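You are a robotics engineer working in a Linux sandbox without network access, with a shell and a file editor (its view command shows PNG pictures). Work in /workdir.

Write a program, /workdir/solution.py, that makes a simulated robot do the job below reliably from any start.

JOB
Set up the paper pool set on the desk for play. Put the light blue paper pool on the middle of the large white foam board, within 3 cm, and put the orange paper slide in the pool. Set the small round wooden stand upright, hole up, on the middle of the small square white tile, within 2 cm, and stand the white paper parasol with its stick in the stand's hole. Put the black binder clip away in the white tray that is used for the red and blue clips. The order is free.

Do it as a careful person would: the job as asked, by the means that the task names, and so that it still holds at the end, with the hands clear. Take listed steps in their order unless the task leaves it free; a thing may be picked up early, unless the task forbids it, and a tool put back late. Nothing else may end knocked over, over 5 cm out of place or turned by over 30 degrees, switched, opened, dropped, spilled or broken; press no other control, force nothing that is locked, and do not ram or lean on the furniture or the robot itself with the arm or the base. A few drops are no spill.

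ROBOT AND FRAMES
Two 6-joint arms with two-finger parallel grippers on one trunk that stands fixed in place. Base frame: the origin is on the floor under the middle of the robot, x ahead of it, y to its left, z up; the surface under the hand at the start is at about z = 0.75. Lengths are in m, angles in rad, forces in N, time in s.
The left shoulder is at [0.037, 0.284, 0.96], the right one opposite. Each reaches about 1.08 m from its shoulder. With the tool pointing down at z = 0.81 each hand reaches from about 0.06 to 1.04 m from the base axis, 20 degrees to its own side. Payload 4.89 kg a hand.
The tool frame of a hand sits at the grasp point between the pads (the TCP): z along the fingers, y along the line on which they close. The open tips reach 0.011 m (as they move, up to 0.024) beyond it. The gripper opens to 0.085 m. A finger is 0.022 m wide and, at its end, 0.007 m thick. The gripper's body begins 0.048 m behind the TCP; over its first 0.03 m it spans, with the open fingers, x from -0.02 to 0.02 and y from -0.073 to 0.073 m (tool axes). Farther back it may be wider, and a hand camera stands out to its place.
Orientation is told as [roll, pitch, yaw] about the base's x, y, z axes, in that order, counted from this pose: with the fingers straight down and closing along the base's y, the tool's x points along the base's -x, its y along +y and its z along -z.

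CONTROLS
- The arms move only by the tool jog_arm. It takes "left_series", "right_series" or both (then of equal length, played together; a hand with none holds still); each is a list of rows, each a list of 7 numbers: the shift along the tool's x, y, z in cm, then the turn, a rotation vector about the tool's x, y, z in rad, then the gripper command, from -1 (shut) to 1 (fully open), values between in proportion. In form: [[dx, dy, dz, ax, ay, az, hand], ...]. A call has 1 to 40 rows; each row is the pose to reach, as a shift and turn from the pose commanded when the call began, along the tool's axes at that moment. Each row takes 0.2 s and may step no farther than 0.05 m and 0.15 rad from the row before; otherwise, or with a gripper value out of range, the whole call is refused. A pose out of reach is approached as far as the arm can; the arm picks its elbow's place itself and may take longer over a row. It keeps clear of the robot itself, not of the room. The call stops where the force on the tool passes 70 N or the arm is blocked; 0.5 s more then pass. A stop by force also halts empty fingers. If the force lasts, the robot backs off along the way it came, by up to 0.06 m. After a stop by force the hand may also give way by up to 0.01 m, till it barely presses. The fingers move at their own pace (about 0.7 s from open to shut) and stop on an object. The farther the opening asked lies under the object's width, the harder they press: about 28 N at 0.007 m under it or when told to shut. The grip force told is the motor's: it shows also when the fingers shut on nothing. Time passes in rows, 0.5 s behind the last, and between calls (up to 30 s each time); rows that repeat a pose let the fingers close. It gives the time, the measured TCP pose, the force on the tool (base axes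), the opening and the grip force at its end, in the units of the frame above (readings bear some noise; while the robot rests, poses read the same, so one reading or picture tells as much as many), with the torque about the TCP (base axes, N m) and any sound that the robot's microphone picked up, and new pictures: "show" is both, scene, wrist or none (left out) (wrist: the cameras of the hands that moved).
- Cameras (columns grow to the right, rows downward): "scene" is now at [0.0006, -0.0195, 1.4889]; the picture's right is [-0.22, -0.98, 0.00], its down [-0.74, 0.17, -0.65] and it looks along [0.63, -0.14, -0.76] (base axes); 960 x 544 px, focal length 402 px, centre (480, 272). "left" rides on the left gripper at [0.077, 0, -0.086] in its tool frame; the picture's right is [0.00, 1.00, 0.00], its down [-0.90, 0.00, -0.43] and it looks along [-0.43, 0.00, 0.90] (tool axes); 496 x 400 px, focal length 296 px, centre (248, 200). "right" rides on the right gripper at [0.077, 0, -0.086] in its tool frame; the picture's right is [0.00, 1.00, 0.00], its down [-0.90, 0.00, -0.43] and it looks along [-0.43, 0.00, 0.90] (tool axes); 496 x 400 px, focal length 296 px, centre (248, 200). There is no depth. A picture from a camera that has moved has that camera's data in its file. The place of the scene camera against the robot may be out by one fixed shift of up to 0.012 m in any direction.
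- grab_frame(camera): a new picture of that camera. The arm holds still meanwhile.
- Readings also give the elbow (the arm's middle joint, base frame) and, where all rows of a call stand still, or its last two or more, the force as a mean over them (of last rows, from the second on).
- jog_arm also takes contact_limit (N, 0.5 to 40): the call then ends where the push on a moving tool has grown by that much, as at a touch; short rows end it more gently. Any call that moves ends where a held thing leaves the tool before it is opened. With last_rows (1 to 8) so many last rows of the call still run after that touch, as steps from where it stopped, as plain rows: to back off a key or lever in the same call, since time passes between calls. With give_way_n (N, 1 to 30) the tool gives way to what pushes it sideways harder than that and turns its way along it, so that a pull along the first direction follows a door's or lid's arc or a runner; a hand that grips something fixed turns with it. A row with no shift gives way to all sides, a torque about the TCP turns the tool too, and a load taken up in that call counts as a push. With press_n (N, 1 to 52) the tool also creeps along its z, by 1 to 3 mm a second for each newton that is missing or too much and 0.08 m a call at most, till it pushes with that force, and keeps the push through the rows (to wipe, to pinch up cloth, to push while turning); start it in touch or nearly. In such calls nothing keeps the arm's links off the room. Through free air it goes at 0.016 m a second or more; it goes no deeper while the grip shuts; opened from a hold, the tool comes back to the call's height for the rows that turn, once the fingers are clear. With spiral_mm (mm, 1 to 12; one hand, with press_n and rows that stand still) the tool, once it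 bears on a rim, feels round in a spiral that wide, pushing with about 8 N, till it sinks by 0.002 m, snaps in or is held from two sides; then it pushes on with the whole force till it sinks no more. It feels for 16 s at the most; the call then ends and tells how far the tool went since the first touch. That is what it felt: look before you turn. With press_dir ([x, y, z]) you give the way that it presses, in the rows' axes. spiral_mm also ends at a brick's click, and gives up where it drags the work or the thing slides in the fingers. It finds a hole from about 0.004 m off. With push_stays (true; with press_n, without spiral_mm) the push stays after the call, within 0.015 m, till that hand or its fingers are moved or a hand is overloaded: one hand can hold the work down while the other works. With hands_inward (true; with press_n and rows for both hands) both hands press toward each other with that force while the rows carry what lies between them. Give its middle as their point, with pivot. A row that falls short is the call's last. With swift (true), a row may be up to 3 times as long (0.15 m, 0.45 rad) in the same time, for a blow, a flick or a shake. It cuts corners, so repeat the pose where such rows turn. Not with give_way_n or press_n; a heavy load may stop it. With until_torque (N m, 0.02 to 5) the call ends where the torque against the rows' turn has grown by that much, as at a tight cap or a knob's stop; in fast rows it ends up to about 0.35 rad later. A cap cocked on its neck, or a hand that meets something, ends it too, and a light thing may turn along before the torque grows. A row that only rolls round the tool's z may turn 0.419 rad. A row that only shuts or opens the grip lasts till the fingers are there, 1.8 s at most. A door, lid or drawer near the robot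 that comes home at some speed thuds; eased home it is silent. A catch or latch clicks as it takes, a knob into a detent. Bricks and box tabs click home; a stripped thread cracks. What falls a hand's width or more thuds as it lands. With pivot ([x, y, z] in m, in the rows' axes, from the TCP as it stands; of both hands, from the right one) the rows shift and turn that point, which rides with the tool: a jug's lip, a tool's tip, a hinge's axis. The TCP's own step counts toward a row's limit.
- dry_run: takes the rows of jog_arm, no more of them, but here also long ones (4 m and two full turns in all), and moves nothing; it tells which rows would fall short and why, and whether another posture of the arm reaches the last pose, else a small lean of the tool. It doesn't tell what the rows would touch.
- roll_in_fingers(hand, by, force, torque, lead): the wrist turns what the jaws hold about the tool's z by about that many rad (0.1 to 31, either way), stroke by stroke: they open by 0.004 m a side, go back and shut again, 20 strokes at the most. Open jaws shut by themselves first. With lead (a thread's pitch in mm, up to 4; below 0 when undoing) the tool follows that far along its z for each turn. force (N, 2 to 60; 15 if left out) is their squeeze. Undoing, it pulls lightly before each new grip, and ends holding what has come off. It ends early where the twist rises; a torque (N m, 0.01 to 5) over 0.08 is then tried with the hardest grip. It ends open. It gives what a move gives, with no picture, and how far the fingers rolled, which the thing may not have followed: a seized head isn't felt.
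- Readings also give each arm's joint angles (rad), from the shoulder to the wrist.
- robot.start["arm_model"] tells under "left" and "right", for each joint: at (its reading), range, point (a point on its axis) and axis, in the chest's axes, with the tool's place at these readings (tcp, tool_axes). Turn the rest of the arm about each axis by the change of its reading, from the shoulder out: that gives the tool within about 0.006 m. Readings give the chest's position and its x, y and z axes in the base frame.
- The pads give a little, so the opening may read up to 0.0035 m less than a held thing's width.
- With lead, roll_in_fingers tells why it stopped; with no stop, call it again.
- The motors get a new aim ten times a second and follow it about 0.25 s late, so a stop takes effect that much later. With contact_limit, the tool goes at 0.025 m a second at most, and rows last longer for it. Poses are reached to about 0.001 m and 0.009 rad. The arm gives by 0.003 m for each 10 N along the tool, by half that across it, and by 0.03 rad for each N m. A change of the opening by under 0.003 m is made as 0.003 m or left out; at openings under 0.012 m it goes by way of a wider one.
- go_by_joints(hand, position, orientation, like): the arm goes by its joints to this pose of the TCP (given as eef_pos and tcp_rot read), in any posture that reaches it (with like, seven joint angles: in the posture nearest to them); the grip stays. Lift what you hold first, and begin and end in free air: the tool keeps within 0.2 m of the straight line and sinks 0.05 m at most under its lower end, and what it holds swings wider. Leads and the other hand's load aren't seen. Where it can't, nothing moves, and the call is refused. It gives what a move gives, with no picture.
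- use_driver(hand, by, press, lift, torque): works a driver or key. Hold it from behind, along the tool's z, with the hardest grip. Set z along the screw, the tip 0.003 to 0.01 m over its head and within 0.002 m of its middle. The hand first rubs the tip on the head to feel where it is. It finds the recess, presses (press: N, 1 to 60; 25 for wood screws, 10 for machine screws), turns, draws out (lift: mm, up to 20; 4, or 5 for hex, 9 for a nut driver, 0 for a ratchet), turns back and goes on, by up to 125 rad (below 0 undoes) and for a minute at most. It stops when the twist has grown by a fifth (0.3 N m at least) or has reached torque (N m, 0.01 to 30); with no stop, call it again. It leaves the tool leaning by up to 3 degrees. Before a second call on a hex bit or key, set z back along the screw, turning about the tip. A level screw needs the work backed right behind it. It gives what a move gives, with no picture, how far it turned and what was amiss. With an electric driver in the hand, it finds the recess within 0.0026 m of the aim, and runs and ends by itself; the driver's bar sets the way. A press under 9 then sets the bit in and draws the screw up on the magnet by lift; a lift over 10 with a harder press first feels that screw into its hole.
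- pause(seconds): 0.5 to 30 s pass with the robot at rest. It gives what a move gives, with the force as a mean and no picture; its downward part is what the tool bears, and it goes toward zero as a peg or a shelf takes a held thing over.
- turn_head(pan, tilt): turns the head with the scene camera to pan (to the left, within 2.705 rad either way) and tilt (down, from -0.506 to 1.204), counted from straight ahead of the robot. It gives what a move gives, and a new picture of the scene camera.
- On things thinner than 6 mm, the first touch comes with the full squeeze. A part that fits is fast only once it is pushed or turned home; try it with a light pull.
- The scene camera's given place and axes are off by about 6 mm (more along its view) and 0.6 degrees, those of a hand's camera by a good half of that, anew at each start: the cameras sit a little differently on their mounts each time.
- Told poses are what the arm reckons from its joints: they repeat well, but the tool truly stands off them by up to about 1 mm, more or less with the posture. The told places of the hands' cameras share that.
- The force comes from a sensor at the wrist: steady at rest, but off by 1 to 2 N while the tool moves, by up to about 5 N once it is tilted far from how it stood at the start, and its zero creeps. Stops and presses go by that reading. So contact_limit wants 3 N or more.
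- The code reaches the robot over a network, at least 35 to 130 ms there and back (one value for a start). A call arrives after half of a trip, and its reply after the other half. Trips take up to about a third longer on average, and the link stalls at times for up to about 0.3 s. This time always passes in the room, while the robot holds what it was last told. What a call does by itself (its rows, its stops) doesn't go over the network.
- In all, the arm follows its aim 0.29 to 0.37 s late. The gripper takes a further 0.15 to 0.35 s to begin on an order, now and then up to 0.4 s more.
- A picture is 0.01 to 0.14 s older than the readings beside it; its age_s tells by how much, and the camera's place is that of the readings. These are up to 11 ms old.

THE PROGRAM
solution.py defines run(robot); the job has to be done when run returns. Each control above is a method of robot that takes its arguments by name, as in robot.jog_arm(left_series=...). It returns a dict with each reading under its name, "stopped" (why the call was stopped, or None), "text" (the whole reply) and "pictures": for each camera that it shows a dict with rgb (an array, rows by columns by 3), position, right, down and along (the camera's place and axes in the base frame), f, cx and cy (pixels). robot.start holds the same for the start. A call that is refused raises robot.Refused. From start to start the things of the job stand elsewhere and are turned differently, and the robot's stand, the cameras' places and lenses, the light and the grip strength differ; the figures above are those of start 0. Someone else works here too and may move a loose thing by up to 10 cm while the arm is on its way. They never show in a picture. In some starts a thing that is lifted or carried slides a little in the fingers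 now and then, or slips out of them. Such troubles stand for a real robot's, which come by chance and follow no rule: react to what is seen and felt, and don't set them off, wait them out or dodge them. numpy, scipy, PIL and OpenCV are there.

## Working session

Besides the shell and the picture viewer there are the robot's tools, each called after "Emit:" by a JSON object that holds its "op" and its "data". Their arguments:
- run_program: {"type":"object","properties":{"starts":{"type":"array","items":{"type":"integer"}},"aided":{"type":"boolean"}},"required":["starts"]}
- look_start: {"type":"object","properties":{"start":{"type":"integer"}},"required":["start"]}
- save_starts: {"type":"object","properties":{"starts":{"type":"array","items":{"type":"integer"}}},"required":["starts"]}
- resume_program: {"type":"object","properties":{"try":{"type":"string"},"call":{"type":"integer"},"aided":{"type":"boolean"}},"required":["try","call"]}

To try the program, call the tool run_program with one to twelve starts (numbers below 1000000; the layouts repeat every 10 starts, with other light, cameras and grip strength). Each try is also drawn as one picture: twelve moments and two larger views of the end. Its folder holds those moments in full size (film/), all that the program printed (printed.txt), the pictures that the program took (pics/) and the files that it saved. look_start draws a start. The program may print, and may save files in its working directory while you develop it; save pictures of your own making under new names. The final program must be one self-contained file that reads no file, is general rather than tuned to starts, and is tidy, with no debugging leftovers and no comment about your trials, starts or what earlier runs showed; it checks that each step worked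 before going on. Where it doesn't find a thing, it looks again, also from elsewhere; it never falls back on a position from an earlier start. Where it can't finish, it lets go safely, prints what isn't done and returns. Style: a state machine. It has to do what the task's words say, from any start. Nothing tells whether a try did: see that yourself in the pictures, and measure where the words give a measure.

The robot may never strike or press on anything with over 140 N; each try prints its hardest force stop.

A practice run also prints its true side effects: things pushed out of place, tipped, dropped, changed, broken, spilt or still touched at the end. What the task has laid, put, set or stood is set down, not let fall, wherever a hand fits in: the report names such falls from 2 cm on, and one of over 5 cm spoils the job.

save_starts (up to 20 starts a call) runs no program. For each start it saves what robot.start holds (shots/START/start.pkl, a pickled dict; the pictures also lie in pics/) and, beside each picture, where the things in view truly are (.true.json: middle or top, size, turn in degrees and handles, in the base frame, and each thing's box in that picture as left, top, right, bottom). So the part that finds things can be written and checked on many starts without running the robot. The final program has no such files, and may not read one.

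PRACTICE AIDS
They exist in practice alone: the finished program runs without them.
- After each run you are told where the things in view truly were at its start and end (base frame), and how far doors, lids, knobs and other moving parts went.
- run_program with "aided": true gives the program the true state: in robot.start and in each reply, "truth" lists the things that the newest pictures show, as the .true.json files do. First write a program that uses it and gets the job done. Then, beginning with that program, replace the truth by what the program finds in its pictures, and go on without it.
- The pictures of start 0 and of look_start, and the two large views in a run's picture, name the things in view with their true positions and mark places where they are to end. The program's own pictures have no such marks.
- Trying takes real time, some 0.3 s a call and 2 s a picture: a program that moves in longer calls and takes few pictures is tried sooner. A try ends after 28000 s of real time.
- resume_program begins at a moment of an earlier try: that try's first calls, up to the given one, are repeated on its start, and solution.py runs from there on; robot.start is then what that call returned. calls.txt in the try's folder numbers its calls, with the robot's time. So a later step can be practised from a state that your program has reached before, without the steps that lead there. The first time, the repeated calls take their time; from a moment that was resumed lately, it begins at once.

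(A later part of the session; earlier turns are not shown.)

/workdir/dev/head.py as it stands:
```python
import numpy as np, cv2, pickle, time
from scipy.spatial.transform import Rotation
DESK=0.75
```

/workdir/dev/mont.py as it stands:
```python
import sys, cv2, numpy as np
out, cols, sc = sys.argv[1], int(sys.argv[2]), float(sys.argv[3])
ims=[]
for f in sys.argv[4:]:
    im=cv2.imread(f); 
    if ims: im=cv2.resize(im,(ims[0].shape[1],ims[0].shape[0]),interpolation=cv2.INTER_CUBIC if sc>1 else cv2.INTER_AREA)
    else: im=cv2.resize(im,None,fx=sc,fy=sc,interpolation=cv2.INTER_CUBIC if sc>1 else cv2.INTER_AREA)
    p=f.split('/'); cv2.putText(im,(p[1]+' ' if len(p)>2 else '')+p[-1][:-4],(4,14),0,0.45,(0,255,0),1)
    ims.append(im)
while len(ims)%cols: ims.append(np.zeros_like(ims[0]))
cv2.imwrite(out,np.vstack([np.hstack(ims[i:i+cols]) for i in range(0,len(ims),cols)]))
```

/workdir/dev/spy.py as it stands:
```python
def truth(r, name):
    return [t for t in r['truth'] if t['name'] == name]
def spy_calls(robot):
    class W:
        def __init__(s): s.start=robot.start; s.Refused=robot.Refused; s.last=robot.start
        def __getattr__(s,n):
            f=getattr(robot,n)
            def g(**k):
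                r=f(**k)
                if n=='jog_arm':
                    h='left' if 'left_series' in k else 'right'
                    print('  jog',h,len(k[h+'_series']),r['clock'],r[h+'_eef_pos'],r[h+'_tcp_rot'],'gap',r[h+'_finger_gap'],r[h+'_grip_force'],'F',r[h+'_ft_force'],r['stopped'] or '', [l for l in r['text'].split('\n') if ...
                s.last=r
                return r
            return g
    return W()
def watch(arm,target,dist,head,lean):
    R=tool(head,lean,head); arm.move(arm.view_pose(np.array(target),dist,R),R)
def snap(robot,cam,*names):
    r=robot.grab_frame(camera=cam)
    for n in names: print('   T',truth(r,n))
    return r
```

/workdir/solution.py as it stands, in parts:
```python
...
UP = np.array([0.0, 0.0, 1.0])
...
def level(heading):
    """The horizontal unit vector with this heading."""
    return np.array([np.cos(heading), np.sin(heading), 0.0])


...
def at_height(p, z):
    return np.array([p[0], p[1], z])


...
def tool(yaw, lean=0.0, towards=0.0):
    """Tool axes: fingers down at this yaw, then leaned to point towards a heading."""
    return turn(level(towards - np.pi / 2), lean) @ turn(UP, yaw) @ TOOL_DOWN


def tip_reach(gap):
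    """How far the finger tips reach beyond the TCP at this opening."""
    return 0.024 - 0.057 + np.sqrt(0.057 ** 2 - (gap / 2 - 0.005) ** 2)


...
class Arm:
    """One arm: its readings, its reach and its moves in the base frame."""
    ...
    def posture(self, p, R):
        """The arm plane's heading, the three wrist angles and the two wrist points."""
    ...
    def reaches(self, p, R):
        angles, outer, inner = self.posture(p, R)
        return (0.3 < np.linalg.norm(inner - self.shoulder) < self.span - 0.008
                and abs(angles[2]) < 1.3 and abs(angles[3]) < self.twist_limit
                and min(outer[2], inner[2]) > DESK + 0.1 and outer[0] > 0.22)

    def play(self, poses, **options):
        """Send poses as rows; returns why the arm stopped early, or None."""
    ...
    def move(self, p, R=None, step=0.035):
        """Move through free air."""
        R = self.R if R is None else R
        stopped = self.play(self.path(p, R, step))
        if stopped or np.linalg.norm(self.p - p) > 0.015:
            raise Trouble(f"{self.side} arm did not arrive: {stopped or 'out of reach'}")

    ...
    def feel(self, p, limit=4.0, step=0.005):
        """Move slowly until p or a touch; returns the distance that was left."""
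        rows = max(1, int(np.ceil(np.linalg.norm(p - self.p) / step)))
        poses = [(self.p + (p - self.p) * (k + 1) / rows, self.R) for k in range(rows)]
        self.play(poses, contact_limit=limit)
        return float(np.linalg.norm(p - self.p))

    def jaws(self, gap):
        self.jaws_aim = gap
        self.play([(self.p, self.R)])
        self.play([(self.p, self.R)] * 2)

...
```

```bash
cd /workdir; R=runs/003_start0; head -c 5500 $R/printed.txt | cut -c1-420; ls $R/pics/*.png | tail -n +4 | xargs python3 dev/mont.py view/a.png 4 0.9
```

```text
POOL [-0.10827784  0.          0.         -0.90401312]
  jog left 13 3.4 [0.7612, 0.2095, 0.8501] [0.0, -0.002, -1.012] gap 0.0304 0.0 F [-0.3, 0.0, 0.1]  
  jog left 13 6.8 [0.7611, 0.2086, 0.7897] [0.0, -0.002, -1.012] gap 0.0304 0.1 F [-0.4, 0.3, 0.4]  
0.0005253286324235567
  jog left 1 8.1 [0.7611, 0.2086, 0.7897] [0.0, -0.002, -1.012] gap 0.0015 21.0 F [-0.3, -0.4, 0.7]  
  jog left 2 9.3 [0.7611, 0.2086, 0.7897] [0.0, -0.002, -1.012] gap 0.0015 20.6 F [-0.4, -0.2, 0.6]  
   T [{'name': 'paper pool', 'centre': [0.82, 0.246, 0.77], 'size': [0.173, 0.143, 0.034], 'yaw': 122.0, 'tilt': 3, 'foot_top_z': [0.75, 0.79]}]
  jog left 6 11.3 [0.7605, 0.2086, 0.8353] [0.0, -0.002, -1.012] gap 0.0015 21.1 F [0.1, 0.0, -0.4]  
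   T [{'name': 'paper pool', 'centre': [0.82, 0.246, 0.815], 'size': [0.173, 0.143, 0.034], 'yaw': 122.0, 'tilt': 3, 'foot_top_z': [0.795, 0.836]}]
  jog left 19 15.9 [0.464, 0.1507, 0.8348] [0.0, 0.004, -1.572] gap 0.0015 20.9 F [-0.2, 0.2, -0.4]  
   T [{'name': 'paper pool', 'centre': [0.534, 0.151, 0.815], 'size': [0.173, 0.143, 0.034], 'yaw': 90.0, 'tilt': 3, 'foot_top_z': [0.794, 0.836]}]
  jog left 8 18.4 [0.4644, 0.1492, 0.7954] [0.0, 0.004, -1.572] gap 0.0015 20.5 F [-0.1, -0.4, 0.2]  
0.000979795897113254
  jog left 1 19.9 [0.4643, 0.1492, 0.7954] [0.0, 0.004, -1.572] gap 0.03 0.1 F [0.1, -0.4, 0.7]  
  jog left 2 21.0 [0.4644, 0.1492, 0.7954] [0.0, 0.004, -1.572] gap 0.03 0.0 F [-0.2, 0.2, 0.3]  
  jog left 6 23.0 [0.464, 0.1503, 0.8751] [0.0, 0.004, -1.572] gap 0.03 0.0 F [-0.2, -0.3, -0.1]  
   T [{'name': 'paper pool', 'centre': [0.535, 0.15, 0.772], 'size': [0.173, 0.143, 0.034], 'yaw': 90.0, 'tilt': 0, 'foot_top_z': [0.755, 0.789]}]
  jog left 16 27.0 [0.689, 0.0787, 0.877] [-0.005, -0.348, -0.401] gap 0.0851 0.0 F [-0.1, -0.7, -0.1]  
  jog left 6 28.9 [0.6588, 0.1588, 0.8771] [-0.005, -0.349, -0.403] gap 0.0851 0.0 F [0.5, -1.1, 0.2]  
SLIDE True
  jog right 18 33.2 [0.7444, 0.0413, 0.8447] [0.491, -0.178, -0.41] gap 0.0203 0.1 F [0.2, 0.2, -0.4]  
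  jog right 5 35.1 [0.7363, 0.0317, 0.8077] [0.49, -0.18, -0.41] gap 0.0203 0.1 F [0.6, 0.4, 0.1]  
  jog right 4 36.6 [0.7363, 0.0314, 0.8065] [0.49, -0.18, -0.41] gap 0.0203 0.1 F [0.8, 0.7, -0.4]  
  jog right 5 38.3 [0.7444, 0.0411, 0.7847] [0.49, -0.178, -0.41] gap 0.0203 0.1 F [0.1, 0.2, -0.3]  
0.0004105105988521453
   T [{'name': 'paper slide', 'centre': [0.756, 0.063, 0.761], 'corners': [[0.811, 0.055, 0.757], [0.7, 0.108, 0.758], [0.685, 0.073, 0.758], [0.8, 0.029, 0.757]], 'top_z': 0.776, 'own_corners': [[0.7, 0.108, 0.758], [0.685, 0.073, 0.758], [0.794, 0.032, 0.75], [0.805, 0.057, 0.75]], 'lies_open': 0.75}]
  jog right 1 39.8 [0.7444, 0.0411, 0.7847] [0.49, -0.178, -0.41] gap 0.0011 27.6 F [-0.1, 0.3, -0.1]  
  jog right 2 41.0 [0.7444, 0.0411, 0.7847] [0.49, -0.178, -0.41] gap 0.0011 27.8 F [0.2, 0.4, 0.0]  
   T [{'name': 'paper slide', 'centre': [0.756, 0.064, 0.761], 'corners': [[0.811, 0.055, 0.757], [0.701, 0.109, 0.758], [0.685, 0.074, 0.758], [0.8, 0.029, 0.757]], 'top_z': 0.777, 'own_corners': [[0.701, 0.109, 0.758], [0.685, 0.074, 0.758], [0.794, 0.032, 0.751], [0.805, 0.057, 0.75]], 'lies_open': 0.73}]
  jog right 7 43.3 [0.7447, 0.042, 0.835] [0.49, -0.178, -0.41] gap 0.0011 28.0 F [0.6, 0.2, -0.9]  
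   T [{'name': 'paper slide', 'centre': [0.756, 0.065, 0.81], 'corners': [[0.81, 0.054, 0.803], [0.702, 0.11, 0.803], [0.686, 0.076, 0.809], [0.798, 0.029, 0.807]], 'top_z': 0.828, 'own_corners': [[0.702, 0.11, 0.803], [0.686, 0.076, 0.809], [0.792, 0.031, 0.801], [0.804, 0.056, 0.797]], 'lies_open': 0.73}]
  jog left 16 47.4 [0.4507, 0.5195, 1.0193] [-0.003, -0.005, -0.002] gap 0.0851 0.1 F [0.0, -0.6, -0.3]  
True
  jog right 40 56.1 [0.5811, 0.141, 0.8353] [0.426, -0.115, 1.326] gap 0.0011 28.1 F [-0.9, -0.5, 0.4]  
  jog right 8 58.5 [0.5545, 0.1583, 0.8355] [0.487, -0.181, 1.578] gap 0.0011 28.0 F [-1.0, -0.4, 0.1]  
   T [{'name': 'paper slide', 'centre': [0.529, 0.159, 0.81], 'corners': [[0.547, 0.09, 0.809], [0.545, 0.212, 0.807], [0.517, 0.213, 0.803], [0.509, 0.091, 0.803]], 'top_z': 0.828, 'own_corners': [[0.509, 0.091, 0.803], [0.547, 0.09, 0.809], [0.545, 0.205, 0.801], [0.517, 0.206, 0.797]], 'lies_open': 0.69}]
  jog right 9 61.1 [0.5552, 0.1574, 0.7917] [0.487, -0.181, 1.576] gap 0.0011 26.8 F [-1.1, -0.5, 0.1]  
0.0006824096893596894
   T [{'name': 'paper slide', 'centre': [0.53, 0.158, 0.767], 'corners': [[0.549, 0.089, 0.765], [0.544, 0.212, 0.764], [0.517, 0.212, 0.763], [0.511, 0.089, 0.764]], 'top_z': 0.784, 'own_corners': [[0.511, 0.089, 0.764], [0.549, 0.089, 0.765], [0.545, 0.206, 0.758], [0.517, 0.205, 0.756]], 'lies_open': 0.7}]
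  jog right 1 62.6 [0.5557, 0.1578, 0.7914] [0.487, -0.181, 1.576] gap 0.0184 0.0 F [-1.1, -0.4, -0.1]  
  jog right 2 63.8 [0.5557, 0.1578, 0.7914] [0.487, -0.181, 1.576] gap 0.0184 0.0 F [-1.2, -0.3, 0.2]  
   T [{'name': 'paper slide', 'centre': [0.529, 0.159, 0.767], 'corners': [[0.548, 0.09, 0.764], [0.543, 0.212, 0.763], [0.515, 0.213, 0.763], [0.51, 0.09, 0.764]], 'top_z': 0.782, 'own_corners': [[0.51, 0.09, 0.764], [0.548, 0.09, 0.764], [0.543, 0.206, 0.756], [0.515, 0.206, 0.756]], 'lies_open': 0.68}]
  jog right 4 65.4 [0.5644, 0.1544, 0.8093] [0.487, -0.181, 1.576] gap 0.0184 0.0 F [-1.2, -0.1, -0.4]  
  jog right 6 67.3 [0.5644, 0.1545, 0.8892] [0.485, -0.181, 1.576] gap 0.0184 0.0 F [-1.5, 0.1, -0.1]  
   T [{'name': 'paper slide', 'centre': [0.529, 0.159, 0.767], 'corners': [[0.548, 0.09, 0.764], [0.543, 0.212, 0.763], [0.515, 0.213
```

View /workdir/view/a.png

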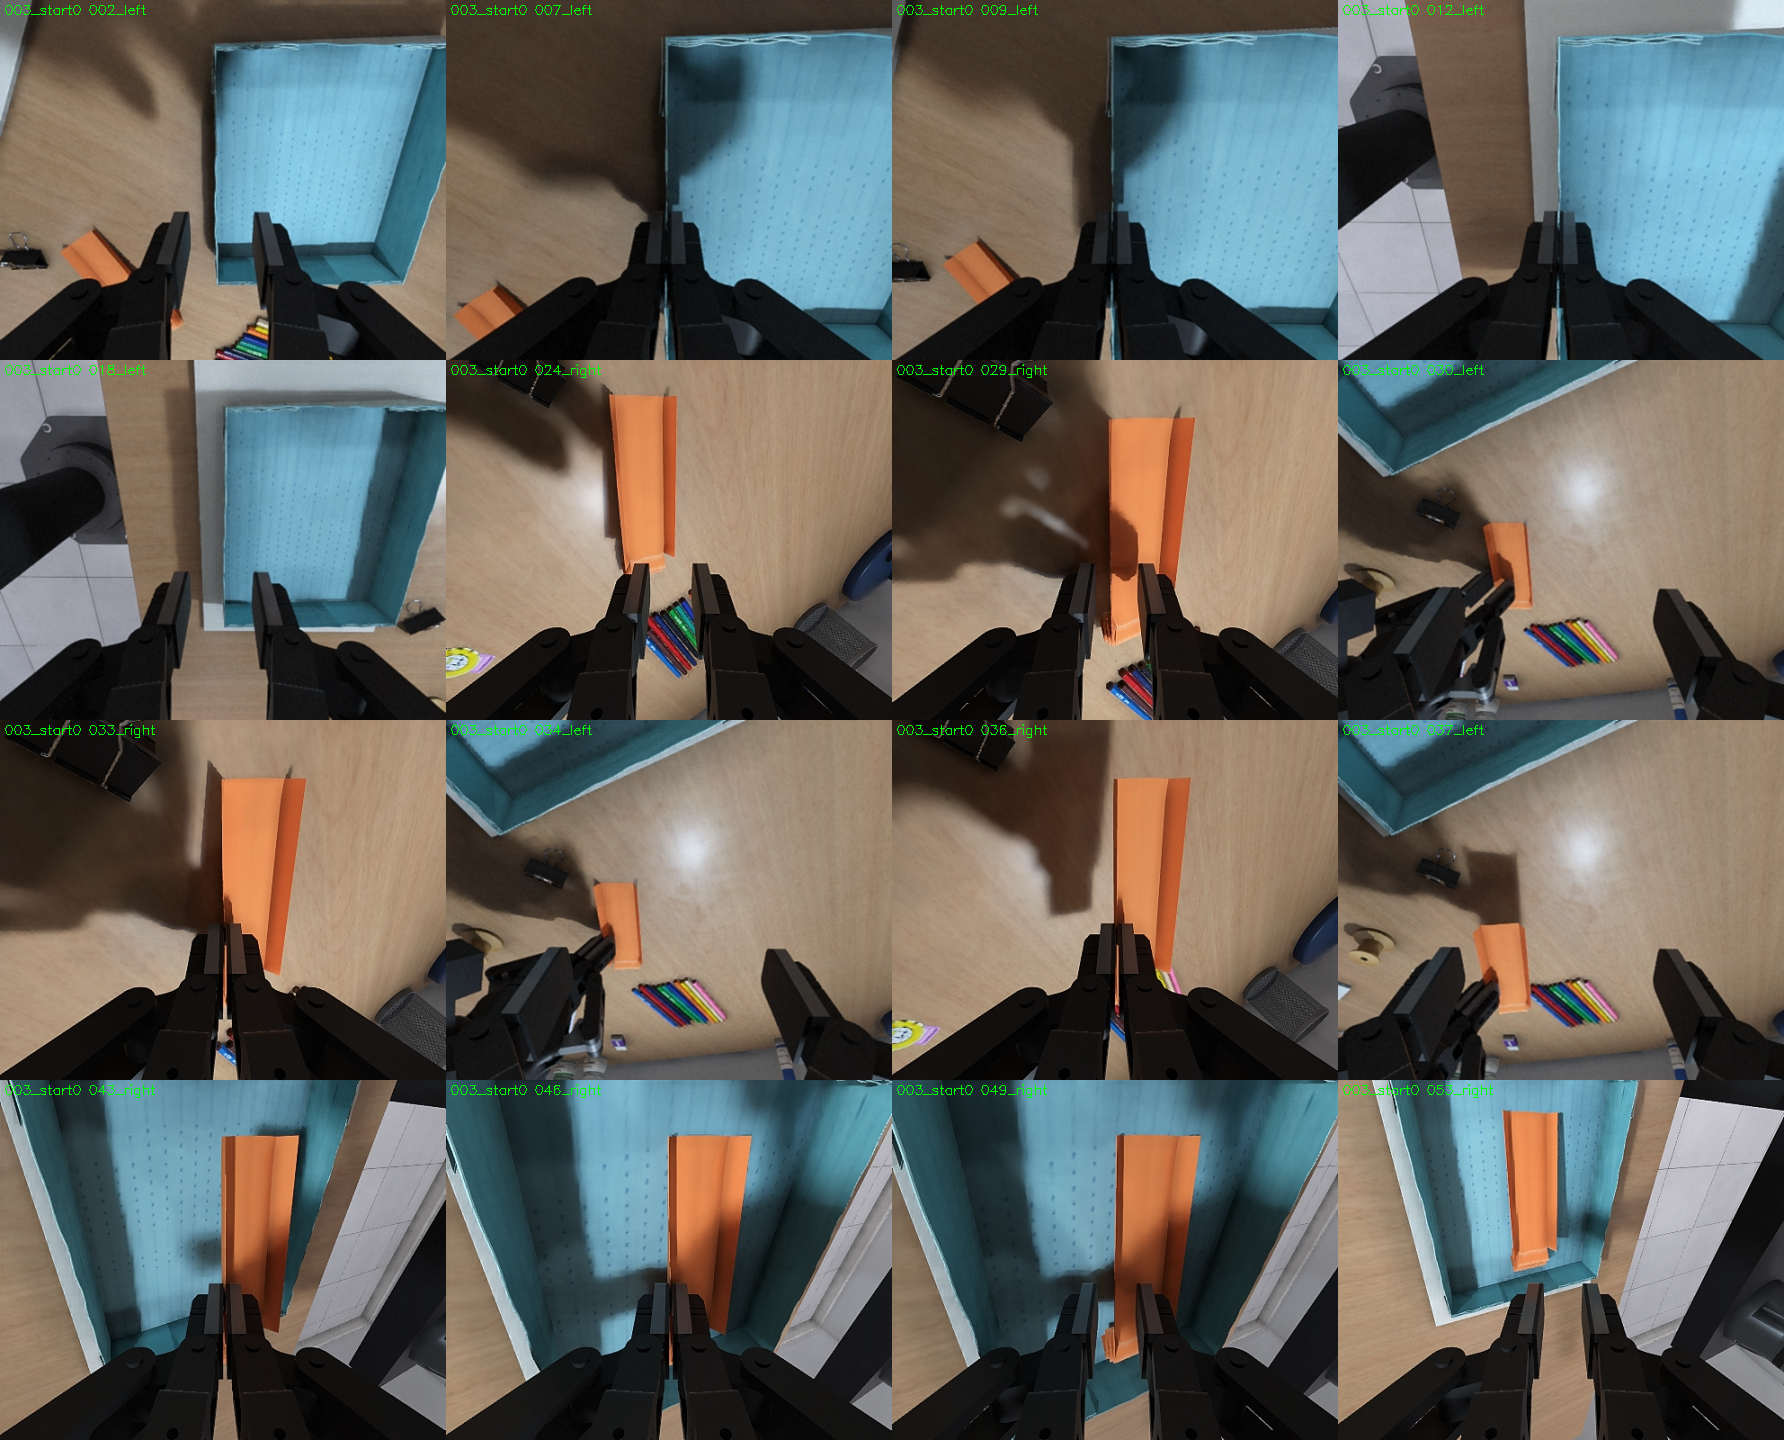

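```bash
cd /workdir; cat > dev/exp.py <<'E'
def run(robot):
    robot=spy_calls(robot)
    L=Arm(robot,'left'); A=Arm(robot,'right'); st=robot.start
    L.move(np.array([0.45,0.52,1.02]),tool(0))
    sd=np.array(truth(st,'wooden parasol stand')[0]['centre']); ti=np.array(truth(st,'drip tile')[0]['centre'])
    print('STAND'); A.jaws_aim=0.06
    g=at_height(sd,DESK+0.010+tip_reach(0.03)); R=tool(0)
    A.move(g+0.06*UP,R); snap(robot,'right')
    A.feel(g); A.jaws(0.02); snap(robot,'right','wooden parasol stand')
    p=at_height(ti,g[2]+0.006)
    A.move(g+0.03*UP,step=0.02); A.move(p+0.024*UP,step=0.02); snap(robot,'right','wooden parasol stand')
    print(A.feel(p-0.002*UP,3)); A.jaws(0.06); A.move(p+0.08*UP); r=snap(robot,'right','wooden parasol stand')
    hole=at_height(truth(r,'wooden parasol stand')[0]['centre'],DESK+0.032)
    print('PARASOL')
    phi=np.radians(26.8); el=np.radians(23); u=np.cos(el)*level(phi)+np.sin(el)*UP
    foot=np.array([0.862,-0.126,0.774])-0.057*u; foot[2]=0.7525
    lean=np.radians(4); R0=tool(phi+np.pi,lean,phi)
    g=foot+0.036*u-R0[:,2]*0.018
    A.jaws_aim=0.03
    print(A.reaches(g,R0),A.posture(g,R0))
    A.move(g+0.09*UP,R0); snap(robot,'right')
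    watch(L,g+0.02*UP,0.28,phi-np.pi/2,0.6)
    A.move(g+0.03*UP);A.feel(g); snap(robot,'left'); A.jaws(0); snap(robot,'right','paper parasol'); snap(robot,'left')
    ft=A.R.T@(foot-A.p)
    A.move(A.p+0.05*UP,step=0.02); snap(robot,'right','paper parasol')
    for H in np.radians([40,60,80,100,120]):
        R1=tool(H+np.pi,lean+np.pi/2-el,H); p=hole-0.018*UP-R1@ft
        print(np.degrees(H),A.reaches(p,R1),A.posture(p,R1))
    H=np.radians(80); R1=tool(H+np.pi,lean+np.pi/2-el,H); p=hole-R1@ft
    watch(L,hole+0.03*UP,0.27,np.radians(-84),0.45)
    A.move(p+0.06*UP,R1,step=0.025); snap(robot,'left','paper parasol'); snap(robot,'right')
    A.move(p+0.015*UP); snap(robot,'left','paper parasol')
    watch(L,hole+0.02*UP,0.25,np.radians(-4),0.45); snap(robot,'left')
    A.move(p+0.004*UP); r=snap(robot,'left','paper parasol')
    watch(L,hole+0.02*UP,0.23,np.radians(-4),0.65); snap(robot,'left')
    watch(L,hole+0.02*UP,0.23,np.radians(-84),0.65); snap(robot,'left')
    for d in ([0.001,0,0],[0.001,0,0],[-0.001,0,0],[-0.001,0,0],[0,0.0005,0],[0,-0.0005,0]):
        A.play([(A.p+d,A.R)]*2)
    print(A.feel(A.p-0.021*UP,3,0.002)); snap(robot,'left','paper parasol','wooden parasol stand')
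    A.jaws(0.03); snap(robot,'left','paper parasol','wooden parasol stand')
    A.move(A.p-0.07*level(H),step=0.015); snap(robot,'left','paper parasol','wooden parasol stand'); snap(robot,'right')
E
cat dev/head.py parts/10* parts/20* dev/spy.py dev/exp.py > solution.py
```

```text
(no output)
```

Emit:
{"op": "run_program", "data": {"starts": [0], "aided": true}}

```text
start 0: the program ran to its end; ended at 93 s after 56 calls; force stops 0; side effects: none; picture: runs/004_start0/film.png
truly, at the start (base frame, m): binder clip middle [0.661, 0.042, 0.758], turned 125.0 degrees; clip tray middle [0.477, -0.334, 0.761], turned -154.0 degrees; paper pool middle [0.817, 0.244, 0.767], turned 122.0 degrees; foam base board top [0.53, 0.15, 0.755], turned -90.0 degrees; paper slide middle [0.756, 0.063, 0.761], its own corners [[0.7, 0.108, 0.758], [0.685, 0.073, 0.758], [0.794, 0.032, 0.75], [0.805, 0.057, 0.75]], 75% lying open; wooden parasol stand middle [0.711, -0.094, 0.763], turned 110.0 degrees; drip tile middle [0.759, -0.267, 0.753], turned -70.0 degrees; paper parasol middle [0.862, -0.126, 0.774], turned -75.0 degrees; parasol stand hole top [0.711, -0.094, 0.754], turned 110.0 degrees; foam base board middle [0.53, 0.15, 0.752], turned -90.0 degrees; paper swim ring middle [0.685, -0.315, 0.75], its own corners [[0.674, -0.304, 0.75], [0.674, -0.326, 0.75], [0.696, -0.326, 0.75], [0.696, -0.304, 0.75]], 100% lying open; red binder clip upper wire middle [0.521, -0.314, 0.77], turned to -0.0 degrees (shut 0.0, open 160.0); red binder clip jaw middle [0.528, -0.308, 0.762], turned to -0.0 degrees (shut 0.0, open 38.0); binder clip middle [0.526, -0.309, 0.762], turned -140.0 degrees; paper swim ring middle [0.68, -0.385, 0.75], its own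 corners [[0.669, -0.374, 0.75], [0.669, -0.396, 0.75], [0.691, -0.396, 0.75], [0.691, -0.375, 0.75]], 100% lying open; black binder clip upper wire middle [0.657, 0.047, 0.766], turned to -0.0 degrees (shut 0.0, open 160.0)
truly, at the end (base frame, m): binder clip middle [0.661, 0.042, 0.758], turned 125.0 degrees; clip tray middle [0.477, -0.334, 0.761], turned -154.0 degrees; paper pool middle [0.817, 0.244, 0.767], turned 122.0 degrees; foam base board top [0.53, 0.15, 0.755], turned -90.0 degrees; paper slide middle [0.756, 0.063, 0.761], its own corners [[0.7, 0.108, 0.758], [0.685, 0.073, 0.758], [0.794, 0.032, 0.75], [0.805, 0.057, 0.75]], 75% lying open; wooden parasol stand middle [0.644, -0.147, 0.763], turned 107.0 degrees; drip tile middle [0.759, -0.267, 0.753], turned -70.0 degrees; paper parasol middle [0.643, -0.146, 0.811], turned -38.0 degrees; parasol stand hole top [0.644, -0.147, 0.754], turned 107.0 degrees; paper swim ring middle [0.685, -0.315, 0.75], its own corners [[0.674, -0.304, 0.75], [0.674, -0.326, 0.75], [0.696, -0.326, 0.75], [0.696, -0.304, 0.75]], 100% lying open; red binder clip jaw middle [0.528, -0.308, 0.762], turned to -0.0 degrees (shut 0.0, open 38.0); red binder clip upper wire middle [0.521, -0.314, 0.77], turned to -0.0 degrees (shut 0.0, open 160.0); binder clip middle [0.526, -0.309, 0.762], turned -140.0 degrees; black binder clip jaw middle [0.662, 0.04, 0.758], turned to -0.0 degrees (shut 0.0, open 38.0); blue binder clip jaw middle [0.457, -0.346, 0.762], turned to -0.0 degrees (shut 0.0, open 38.0); paper swim ring middle [0.793, -0.102, 0.75], its own corners [[0.782, -0.091, 0.75], [0.782, -0.113, 0.75], [0.804, -0.113, 0.75], [0.804, -0.091, 0.75]], 100% lying open
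truly, parts that move: red binder clip upper wire turns from 0 (shut) to 160 (open) degrees: -0 at the start, -0 to -0 on the way, -0 at the end; red binder clip jaw turns from 0 (shut) to 38 (open) degrees: -0 at the start, -0 to -0 on the way, -0 at the end; black binder clip upper wire turns from 0 (shut) to 160 (open) degrees: -0 at the start, -0 to -0 on the way, -0 at the end; blue binder clip jaw turns from 0 (shut) to 38 (open) degrees: -0 at the start, -0 to -0 on the way, -0 at the end; black binder clip jaw turns from 0 (shut) to 38 (open) degrees: -0 at the start, -0 to -0 on the way, -0 at the end; black binder clip lower wire turns from 0 (shut) to 160 (open) degrees: -0 at the start, -0 to -0 on the way, -0 at the end
851 0.2 F [0.2, -0.6, -0.1]  
  jog right 4 66.6 [0.6408, -0.1635, 0.8279] [-0.005, 1.241, -1.754] gap 0.0032 23.6 F [0.2, 1.4, -2.2]  
   T [{'name': 'paper parasol', 'centre': [0.643, -0.146, 0.843], 'size': [0.077, 0.079, 0.114], 'yaw': -38.0, 'tilt': 0, 'foot_top_z': [0.786, 0.9]}]
  jog left 6 68.6 [0.5535, -0.1405, 0.8848] [-0.001, -0.651, -0.073] gap 0.0851 0.1 F [-0.3, -1.2, 0.5]  
  jog left 31 75.7 [0.6341, -0.0562, 0.8862] [0.0, -0.647, -1.464] gap 0.0851 0.0 F [2.3, -2.0, 0.0]  
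  jog right 2 76.9 [0.6419, -0.1636, 0.8279] [-0.005, 1.241, -1.756] gap 0.0032 23.5 F [0.3, 1.0, -2.0]  
  jog right 2 78.0 [0.6431, -0.164, 0.8279] [-0.005, 1.241, -1.756] gap 0.0032 23.3 F [0.3, 1.6, -2.5]  
  jog right 2 79.1 [0.6421, -0.1638, 0.8278] [-0.005, 1.241, -1.754] gap 0.0032 22.9 F [0.2, 1.6, -2.2]  
  jog right 2 80.3 [0.641, -0.1636, 0.8278] [-0.005, 1.241, -1.754] gap 0.0032 23.5 F [0.2, 1.6, -2.2]  
  jog right 2 81.4 [0.641, -0.1636, 0.8278] [-0.005, 1.241, -1.754] gap 0.0032 23.1 F [0.1, 1.4, -2.5]  
  jog right 2 82.5 [0.641, -0.1636, 0.8278] [-0.005, 1.241, -1.754] gap 0.0032 23.3 F [0.3, 1.8, -2.5]  
  jog right 11 85.5 [0.6409, -0.1635, 0.807] [-0.005, 1.241, -1.754] gap 0.0032 23.7 F [0.3, 1.7, -2.1]  
0.0002449489742783815
   T [{'name': 'paper parasol', 'centre': [0.643, -0.146, 0.822], 'size': [0.077, 0.079, 0.114], 'yaw': -38.0, 'tilt': 0, 'foot_top_z': [0.765, 0.879]}]
   T [{'name': 'wooden parasol stand', 'centre': [0.644, -0.147, 0.763], 'size': [0.042, 0.042, 0.026], 'yaw': 107.0, 'tilt': 0, 'foot_top_z': [0.75, 0.776]}]
  jog right 1 86.9 [0.6409, -0.1635, 0.807] [-0.005, 1.241, -1.756] gap 0.03 0.0 F [0.2, 1.6, -2.0]  
  jog right 2 88.0 [0.6409, -0.1635, 0.807] [-0.005, 1.241, -1.754] gap 0.03 0.1 F [0.3, 1.8, -2.1]  
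   T [{'name': 'paper parasol', 'centre': [0.643, -0.146, 0.811], 'size': [0.077, 0.079, 0.114], 'yaw': -38.0, 'tilt': 0, 'foot_top_z': [0.754, 0.868]}]
   T [{'name': 'wooden parasol stand', 'centre': [0.644, -0.147, 0.763], 'size': [0.042, 0.042, 0.026], 'yaw': 107.0, 'tilt': 0, 'foot_top_z': [0.75, 0.776]}]
  jog right 21 93.1 [0.6286, -0.2329, 0.8067] [-0.007, 1.243, -1.758] gap 0.03 0.1 F [0.8, 1.3, -2.3]  
   T [{'name': 'paper parasol', 'centre': [0.643, -0.146, 0.811], 'size': [0.077, 0.079, 0.114], 'yaw': -38.0, 'tilt': 0, 'foot_top_z': [0.754, 0.868]}]
   T [{'name': 'wooden parasol stand', 'centre': [0.644, -0.147, 0.763], 'size': [0.042, 0.042, 0.026], 'yaw': 107.0, 'tilt': 0, 'foot_top_z': [0.75, 0.776]}]
```

```bash
cd /workdir; R=$(ls -d runs/* | tail -1); head -c 6000 $R/printed.txt | cut -c1-220; ls $R/pics/*.png | tail -n +4 | xargs python3 dev/mont.py view/a.png 5 0.8
```

```text
  jog left 16 4.0 [0.4501, 0.5201, 1.0197] [0.0, 0.0, 0.0] gap 0.0851 0.0 F [0.0, -0.6, 0.0]  
STAND
  jog right 12 7.1 [0.7111, -0.0937, 0.8426] [0.0, 0.0, 0.0] gap 0.0604 0.1 F [-0.1, -0.1, 0.1]  
  jog right 12 10.3 [0.7111, -0.0941, 0.7833] [0.0, 0.0, 0.0] gap 0.06 0.1 F [-0.1, -0.3, 0.7]  
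  jog right 1 11.8 [0.711, -0.0941, 0.7833] [0.0, 0.0, 0.0] gap 0.0199 0.2 F [-0.4, -0.2, 0.5]  
  jog right 2 13.0 [0.7111, -0.0941, 0.7833] [0.0, 0.0, 0.0] gap 0.0199 0.1 F [-0.3, 0.2, 0.1]  
   T [{'name': 'wooden parasol stand', 'centre': [0.644, -0.147, 0.763], 'size': [0.042, 0.042, 0.026], 'yaw': 107.0, 'tilt': 0, 'foot_top_z': [0.75, 0.776]}]
  jog right 5 14.8 [0.711, -0.0943, 0.8133] [0.0, 0.0, 0.0] gap 0.0203 0.0 F [-0.5, 0.3, 0.2]  
  jog right 12 17.9 [0.7587, -0.2674, 0.8134] [0.0, 0.0, 0.0] gap 0.0199 0.0 F [-0.5, 0.4, 0.2]  
   T [{'name': 'wooden parasol stand', 'centre': [0.644, -0.147, 0.763], 'size': [0.042, 0.042, 0.026], 'yaw': 107.0, 'tilt': 0, 'foot_top_z': [0.75, 0.776]}]
  jog right 6 20.0 [0.7597, -0.2663, 0.7873] [0.0, 0.0, 0.0] gap 0.0199 0.1 F [-0.2, 0.2, 0.7]  
0.0010069130509487063
  jog right 1 21.5 [0.7597, -0.2663, 0.7873] [0.0, 0.0, 0.0] gap 0.06 0.0 F [-0.5, 0.7, 0.7]  
  jog right 2 22.6 [0.7597, -0.2663, 0.7873] [0.0, 0.0, 0.0] gap 0.06 0.1 F [-0.6, 0.1, 0.7]  
  jog right 6 24.6 [0.7585, -0.2667, 0.8686] [0.0, 0.0, 0.0] gap 0.06 0.1 F [-0.1, -0.1, 0.2]  
   T [{'name': 'wooden parasol stand', 'centre': [0.644, -0.147, 0.763], 'size': [0.042, 0.042, 0.026], 'yaw': 107.0, 'tilt': 0, 'foot_top_z': [0.75, 0.776]}]
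PARASOL
True (array([ 0.18127431,  0.0669767 ,  0.01971248, -2.85577913]), array([ 0.82855101, -0.1428963 ,  1.02603273]), array([ 0.75463766, -0.29268241,  1.01934474]))
  jog right 20 29.4 [0.82, -0.1718, 0.8724] [0.036, 0.033, -1.941] gap 0.0304 0.0 F [-0.2, -0.2, 0.5]  
  jog right 9 31.9 [0.8444, -0.1347, 0.8751] [0.0, 0.072, -2.674] gap 0.03 0.1 F [-0.2, -0.2, 0.2]  
  jog left 22 37.2 [0.7844, -0.0189, 0.9175] [0.002, -0.597, -1.105] gap 0.0851 0.0 F [1.6, -1.5, -0.4]  
  jog right 5 38.9 [0.8433, -0.136, 0.8146] [0.0, 0.072, -2.674] gap 0.03 0.1 F [-0.2, 0.2, 0.7]  
  jog right 7 41.1 [0.8437, -0.1351, 0.7845] [0.0, 0.072, -2.674] gap 0.03 0.1 F [-0.2, -0.5, 0.3]  
  jog right 1 42.7 [0.8437, -0.1352, 0.7846] [0.0, 0.072, -2.674] gap 0.0032 23.6 F [-0.3, -0.2, 0.5]  
  jog right 2 43.8 [0.8437, -0.1352, 0.7846] [0.0, 0.072, -2.674] gap 0.0032 23.8 F [-0.2, 0.1, 0.1]  
   T [{'name': 'paper parasol', 'centre': [0.861, -0.125, 0.775], 'size': [0.077, 0.079, 0.114], 'yaw': -75.0, 'tilt': 67, 'foot_top_z': [0.704, 0.846]}]
  jog right 6 45.9 [0.8434, -0.1353, 0.8346] [0.0, 0.072, -2.674] gap 0.0032 23.2 F [0.2, 0.1, -0.2]  
   T [{'name': 'paper parasol', 'centre': [0.861, -0.125, 0.825], 'size': [0.077, 0.079, 0.114], 'yaw': -75.0, 'tilt': 67, 'foot_top_z': [0.754, 0.896]}]
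40.0 False (array([-0.04841943,  1.13218222,  0.69725043, -2.84902841]), array([ 0.4556255 , -0.30500722,  0.88484332]), array([ 0.40675037, -0.43680259,  0.79437238]))
59.99999999999999 False (array([-0.16276183,  0.79791541,  1.08569724, -2.42974   ]), array([ 0.52102752, -0.35990609,  0.88484332]), array([ 0.43046334, -0.48083545,  0.81330305]))
80.0 True (array([-0.19278844, -0.05296533,  1.23870019, -1.51477599]), array([ 0.60126184, -0.38912535,  0.88484332]), array([ 0.47764532, -0.50152978,  0.89013368]))
100.0 True (array([-0.16603986, -0.77021467,  1.10000867, -0.74304785]), array([ 0.68665101, -0.38914071,  0.88484332]), array([ 0.5937631 , -0.50944948,  0.95442367]))
119.99999999999999 True (array([-0.10528678, -1.04121973,  0.87045979, -0.42083314]), array([ 0.76689584, -0.35995034,  0.88484332]), array([ 0.70261078, -0.48790954,  0.97108521]))
  jog left 9 48.5 [0.634, -0.0437, 0.9374] [0.0, -0.452, -1.463] gap 0.0851 0.0 F [1.9, -1.0, -0.4]  
  jog right 38 56.9 [0.6413, -0.1628, 0.884] [-0.004, 1.241, -1.754] gap 0.0032 23.2 F [0.9, 1.0, -2.4]  
   T [{'name': 'paper parasol', 'centre': [0.643, -0.146, 0.899], 'size': [0.077, 0.079, 0.114], 'yaw': -38.0, 'tilt': 0, 'foot_top_z': [0.842, 0.956]}]
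  jog right 5 58.8 [0.6412, -0.1635, 0.8391] [-0.004, 1.241, -1.754] gap 0.0032 23.8 F [0.7, 1.4, -2.1]  
   T [{'name': 'paper parasol', 'centre': [0.643, -0.146, 0.854], 'size': [0.077, 0.079, 0.114], 'yaw': -38.0, 'tilt': 0, 'foot_top_z': [0.797, 0.911]}]
  jog left 27 65.0 [0.5551, -0.1406, 0.9145] [-0.002, -0.448, -0.071] gap 0.0851 0.2 F [0.2, -0.6, -0.1]  
  jog right 4 66.6 [0.6408, -0.1635, 0.8279] [-0.005, 1.241, -1.754] gap 0.0032 23.6 F [0.2, 1.4, -2.2]  
   T [{'name': 'paper parasol', 'centre': [0.643, -0.146, 0.843], 'size': [0.077, 0.079, 0.114], 'yaw': -38.0, 'tilt': 0, 'foot_top_z': [0.786, 0.9]}]
  jog left 6 68.6 [0.5535, -0.1405, 0.8848] [-0.001, -0.651, -0.073] gap 0.0851 0.1 F [-0.3, -1.2, 0.5]  
  jog left 31 75.7 [0.6341, -0.0562, 0.8862] [0.0, -0.647, -1.464] gap 0.0851 0.0 F [2.3, -2.0, 0.0]  
  jog right 2 76.9 [0.6419, -0.1636, 0.8279] [-0.005, 1.241, -1.756] gap 0.0032 23.5 F [0.3, 1.0, -2.0]  
  jog right 2 78.0 [0.6431, -0.164, 0.8279] [-0.005, 1.241, -1.756] gap 0.0032 23.3 F [0.3, 1.6, -2.5]  
  jog right 2 79.1 [0.6421, -0.1638, 0.8278] [-0.005, 1.241, -1.754] gap 0.0032 22.9 F [0.2, 1.6, -2.2]  
  jog right 2 80.3 [0.641, -0.1636, 0.8278] [-0.005, 1.241, -1.754] gap 0.0032 23.5 F [0.2, 1.6, -2.2]  
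  jog right 2 81.4 [0.641, -0.1636, 0.8278] [-0.005, 1.241, -1.754] gap 0.0032 23.1 F [0.1, 1.4, -2.5]  
  jog right 2 82.5 [0.641, -0.1636, 0.8278] [-0.005, 1.241, -1.754] gap 0.0032 23.3 F [0.3, 1.8, -2.5]  
  jog right 11 85.5 [0.6409, -0.1635, 0.807] [-0.005, 1.241, -1.754] gap 0.0032 23.7 F [0.3, 1.7, -2.1]  
0.0002449489742783815
   T [{'name': 'paper parasol', 'centre': [0.643, -0.146, 0.822], 'size': [0.077, 0.079, 0.114], 'yaw': -38.0, 'tilt': 0, 'foot_top_z': [0.765, 0.879]}]
   T [{'name': 'wooden parasol stand', 'centre': [0.644, -0.147, 0.763], 'size': [0.042, 0.042, 0.026], 'yaw': 107.0, 'tilt': 0, 'foot_top_z': [0.75, 0.776]}]
```

View /workdir/view/a.png

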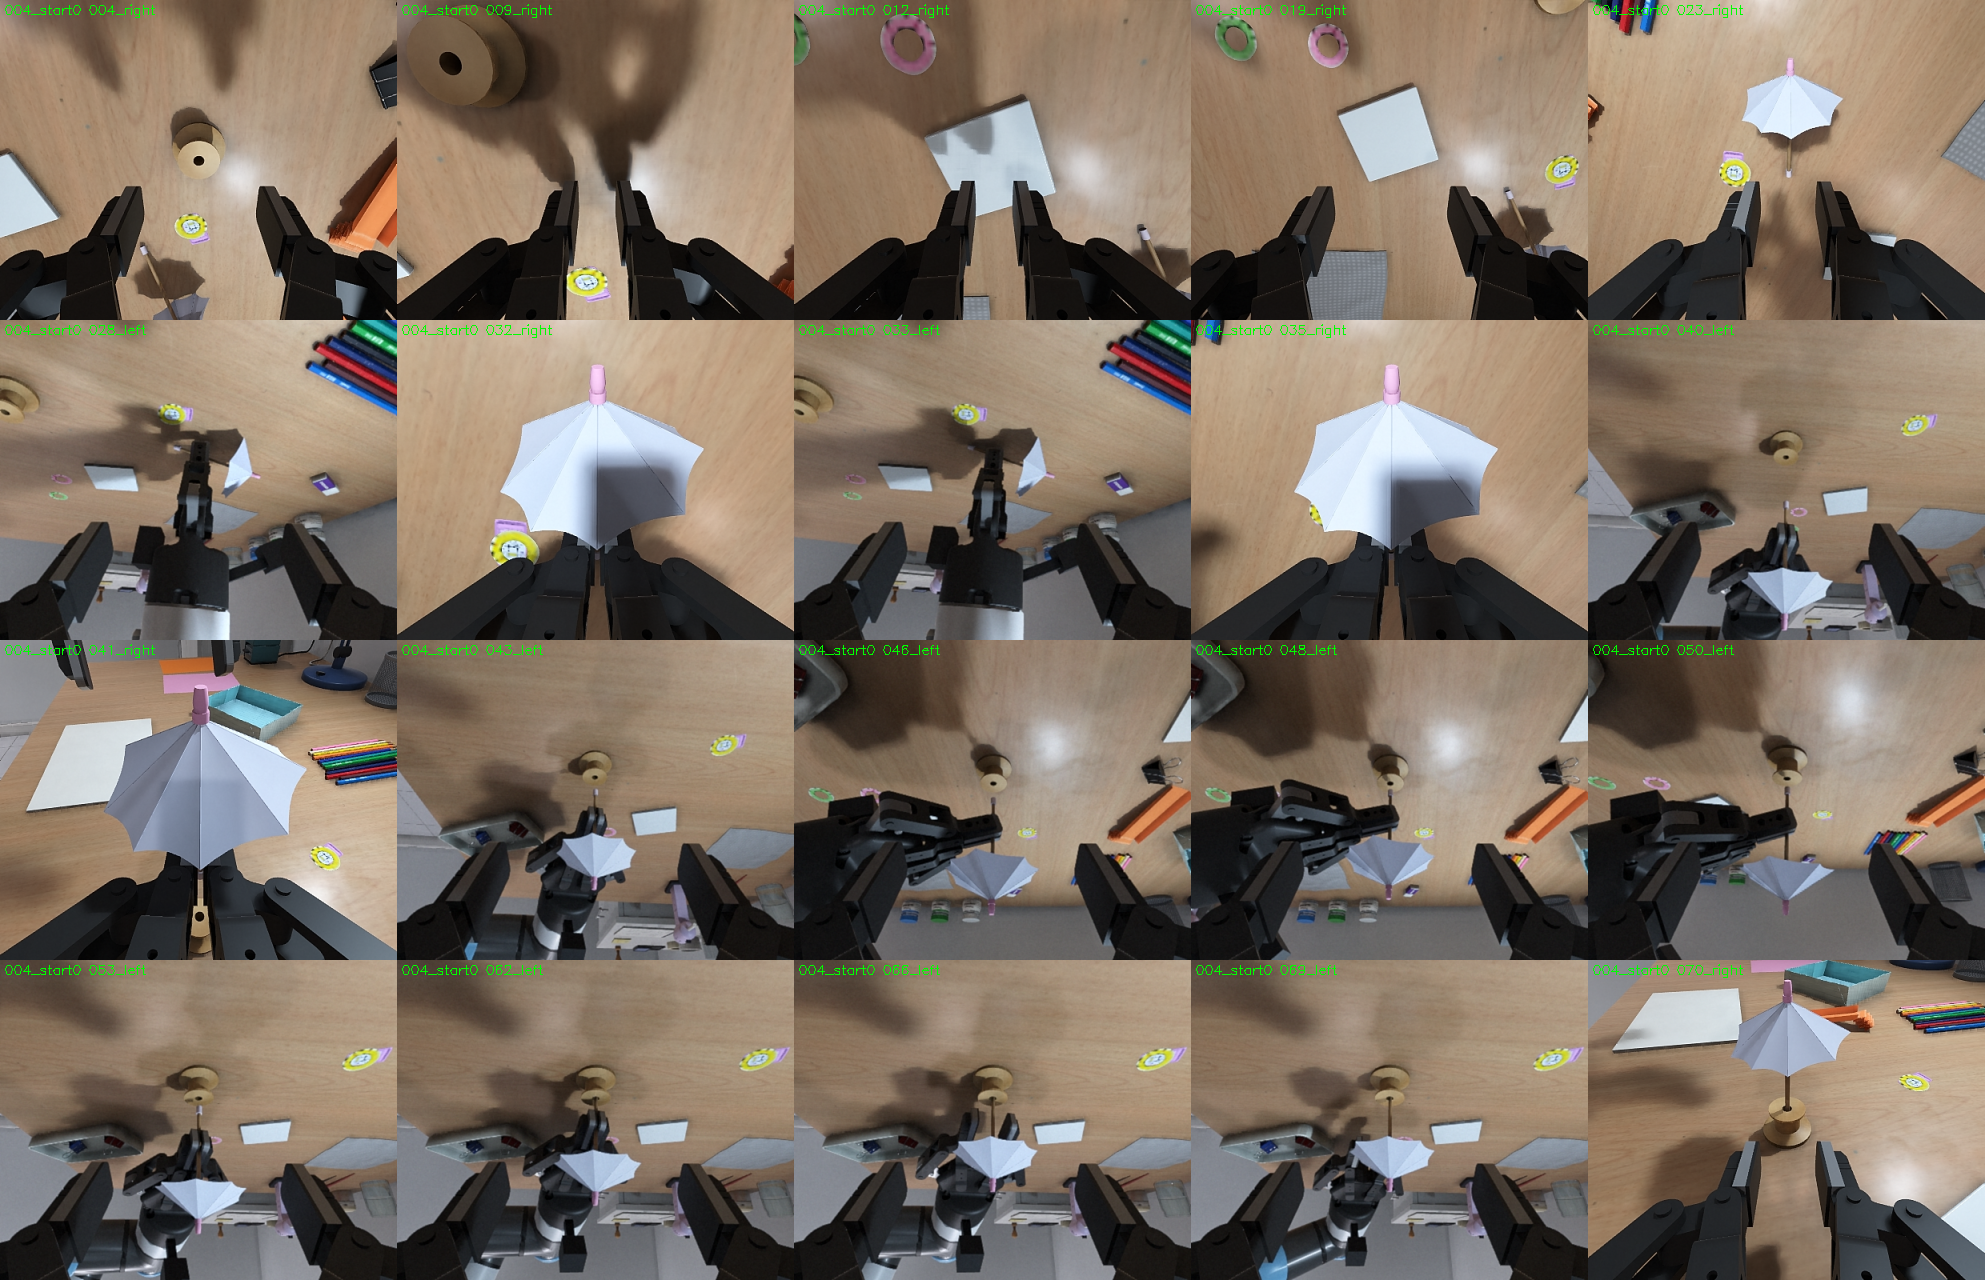

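```bash
cd /workdir; R=runs/004_start0; sed -n '36,47p' $R/calls.txt; python3 - <<'E'
import cv2,numpy as np
ims=[cv2.imread(f'runs/004_start0/pics/{n}_left.png')[125:225,200:296][::-1,::-1] for n in ('046','048','050','053','062')]
cv2.imwrite('view/a.png',cv2.convertScaleAbs(cv2.resize(np.hstack(ims),None,fx=4,fy=4,interpolation=cv2.INTER_CUBIC),alpha=1.5))
E
cat > dev/exp.py <<'E'
def run(robot):
    A=Arm(robot,'right'); A.jaws_aim=0.0
    def tr():
        r=robot.grab_frame(camera='left'); return np.array(truth(r,'paper parasol')[0]['centre']),np.array(truth(r,'wooden parasol stand')[0]['centre'])
    p0=A.p.copy(); par,sd=tr(); p0[2]-=0.007; print(par,sd)
    base=p0+np.array([0.0005,-0.0005,0])
    for d in ([1.5,0],[-1.5,0],[0,1.5],[0,-1.5],[2.5,0],[-2.5,0],[0,2.5],[0,-2.5],[3.5,0],[-3.5,0]):
        t=base+np.array([d[0],d[1],0])/1000
        A.move(t+0.003*UP); A.move(t); A.move(t); at=A.p.copy()
        left=A.feel(at-0.014*UP,3,0.002); F=robot.pause(seconds=0.5)['right_ft_force']
        par,s2=tr(); print(d,np.round((at-base)*1000,1),'left',round(left*1000,1),F,par,s2,np.round((A.p-at)*1000,1))
        A.move(at_height(A.p,at[2]+0.003),step=0.01)
        base[:2]+=(s2-sd)[:2]; sd=s2
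E
cat dev/head.py parts/10* parts/20* dev/spy.py dev/exp.py > solution.py
```

```text
36 65.1 s grab_frame
37 66.6 s jog_arm
38 66.7 s grab_frame
39 68.6 s jog_arm
40 68.7 s grab_frame
41 75.7 s jog_arm
42 75.7 s grab_frame
43 76.9 s jog_arm
44 78.0 s jog_arm
45 79.1 s jog_arm
46 80.3 s jog_arm
47 81.4 s jog_arm
```

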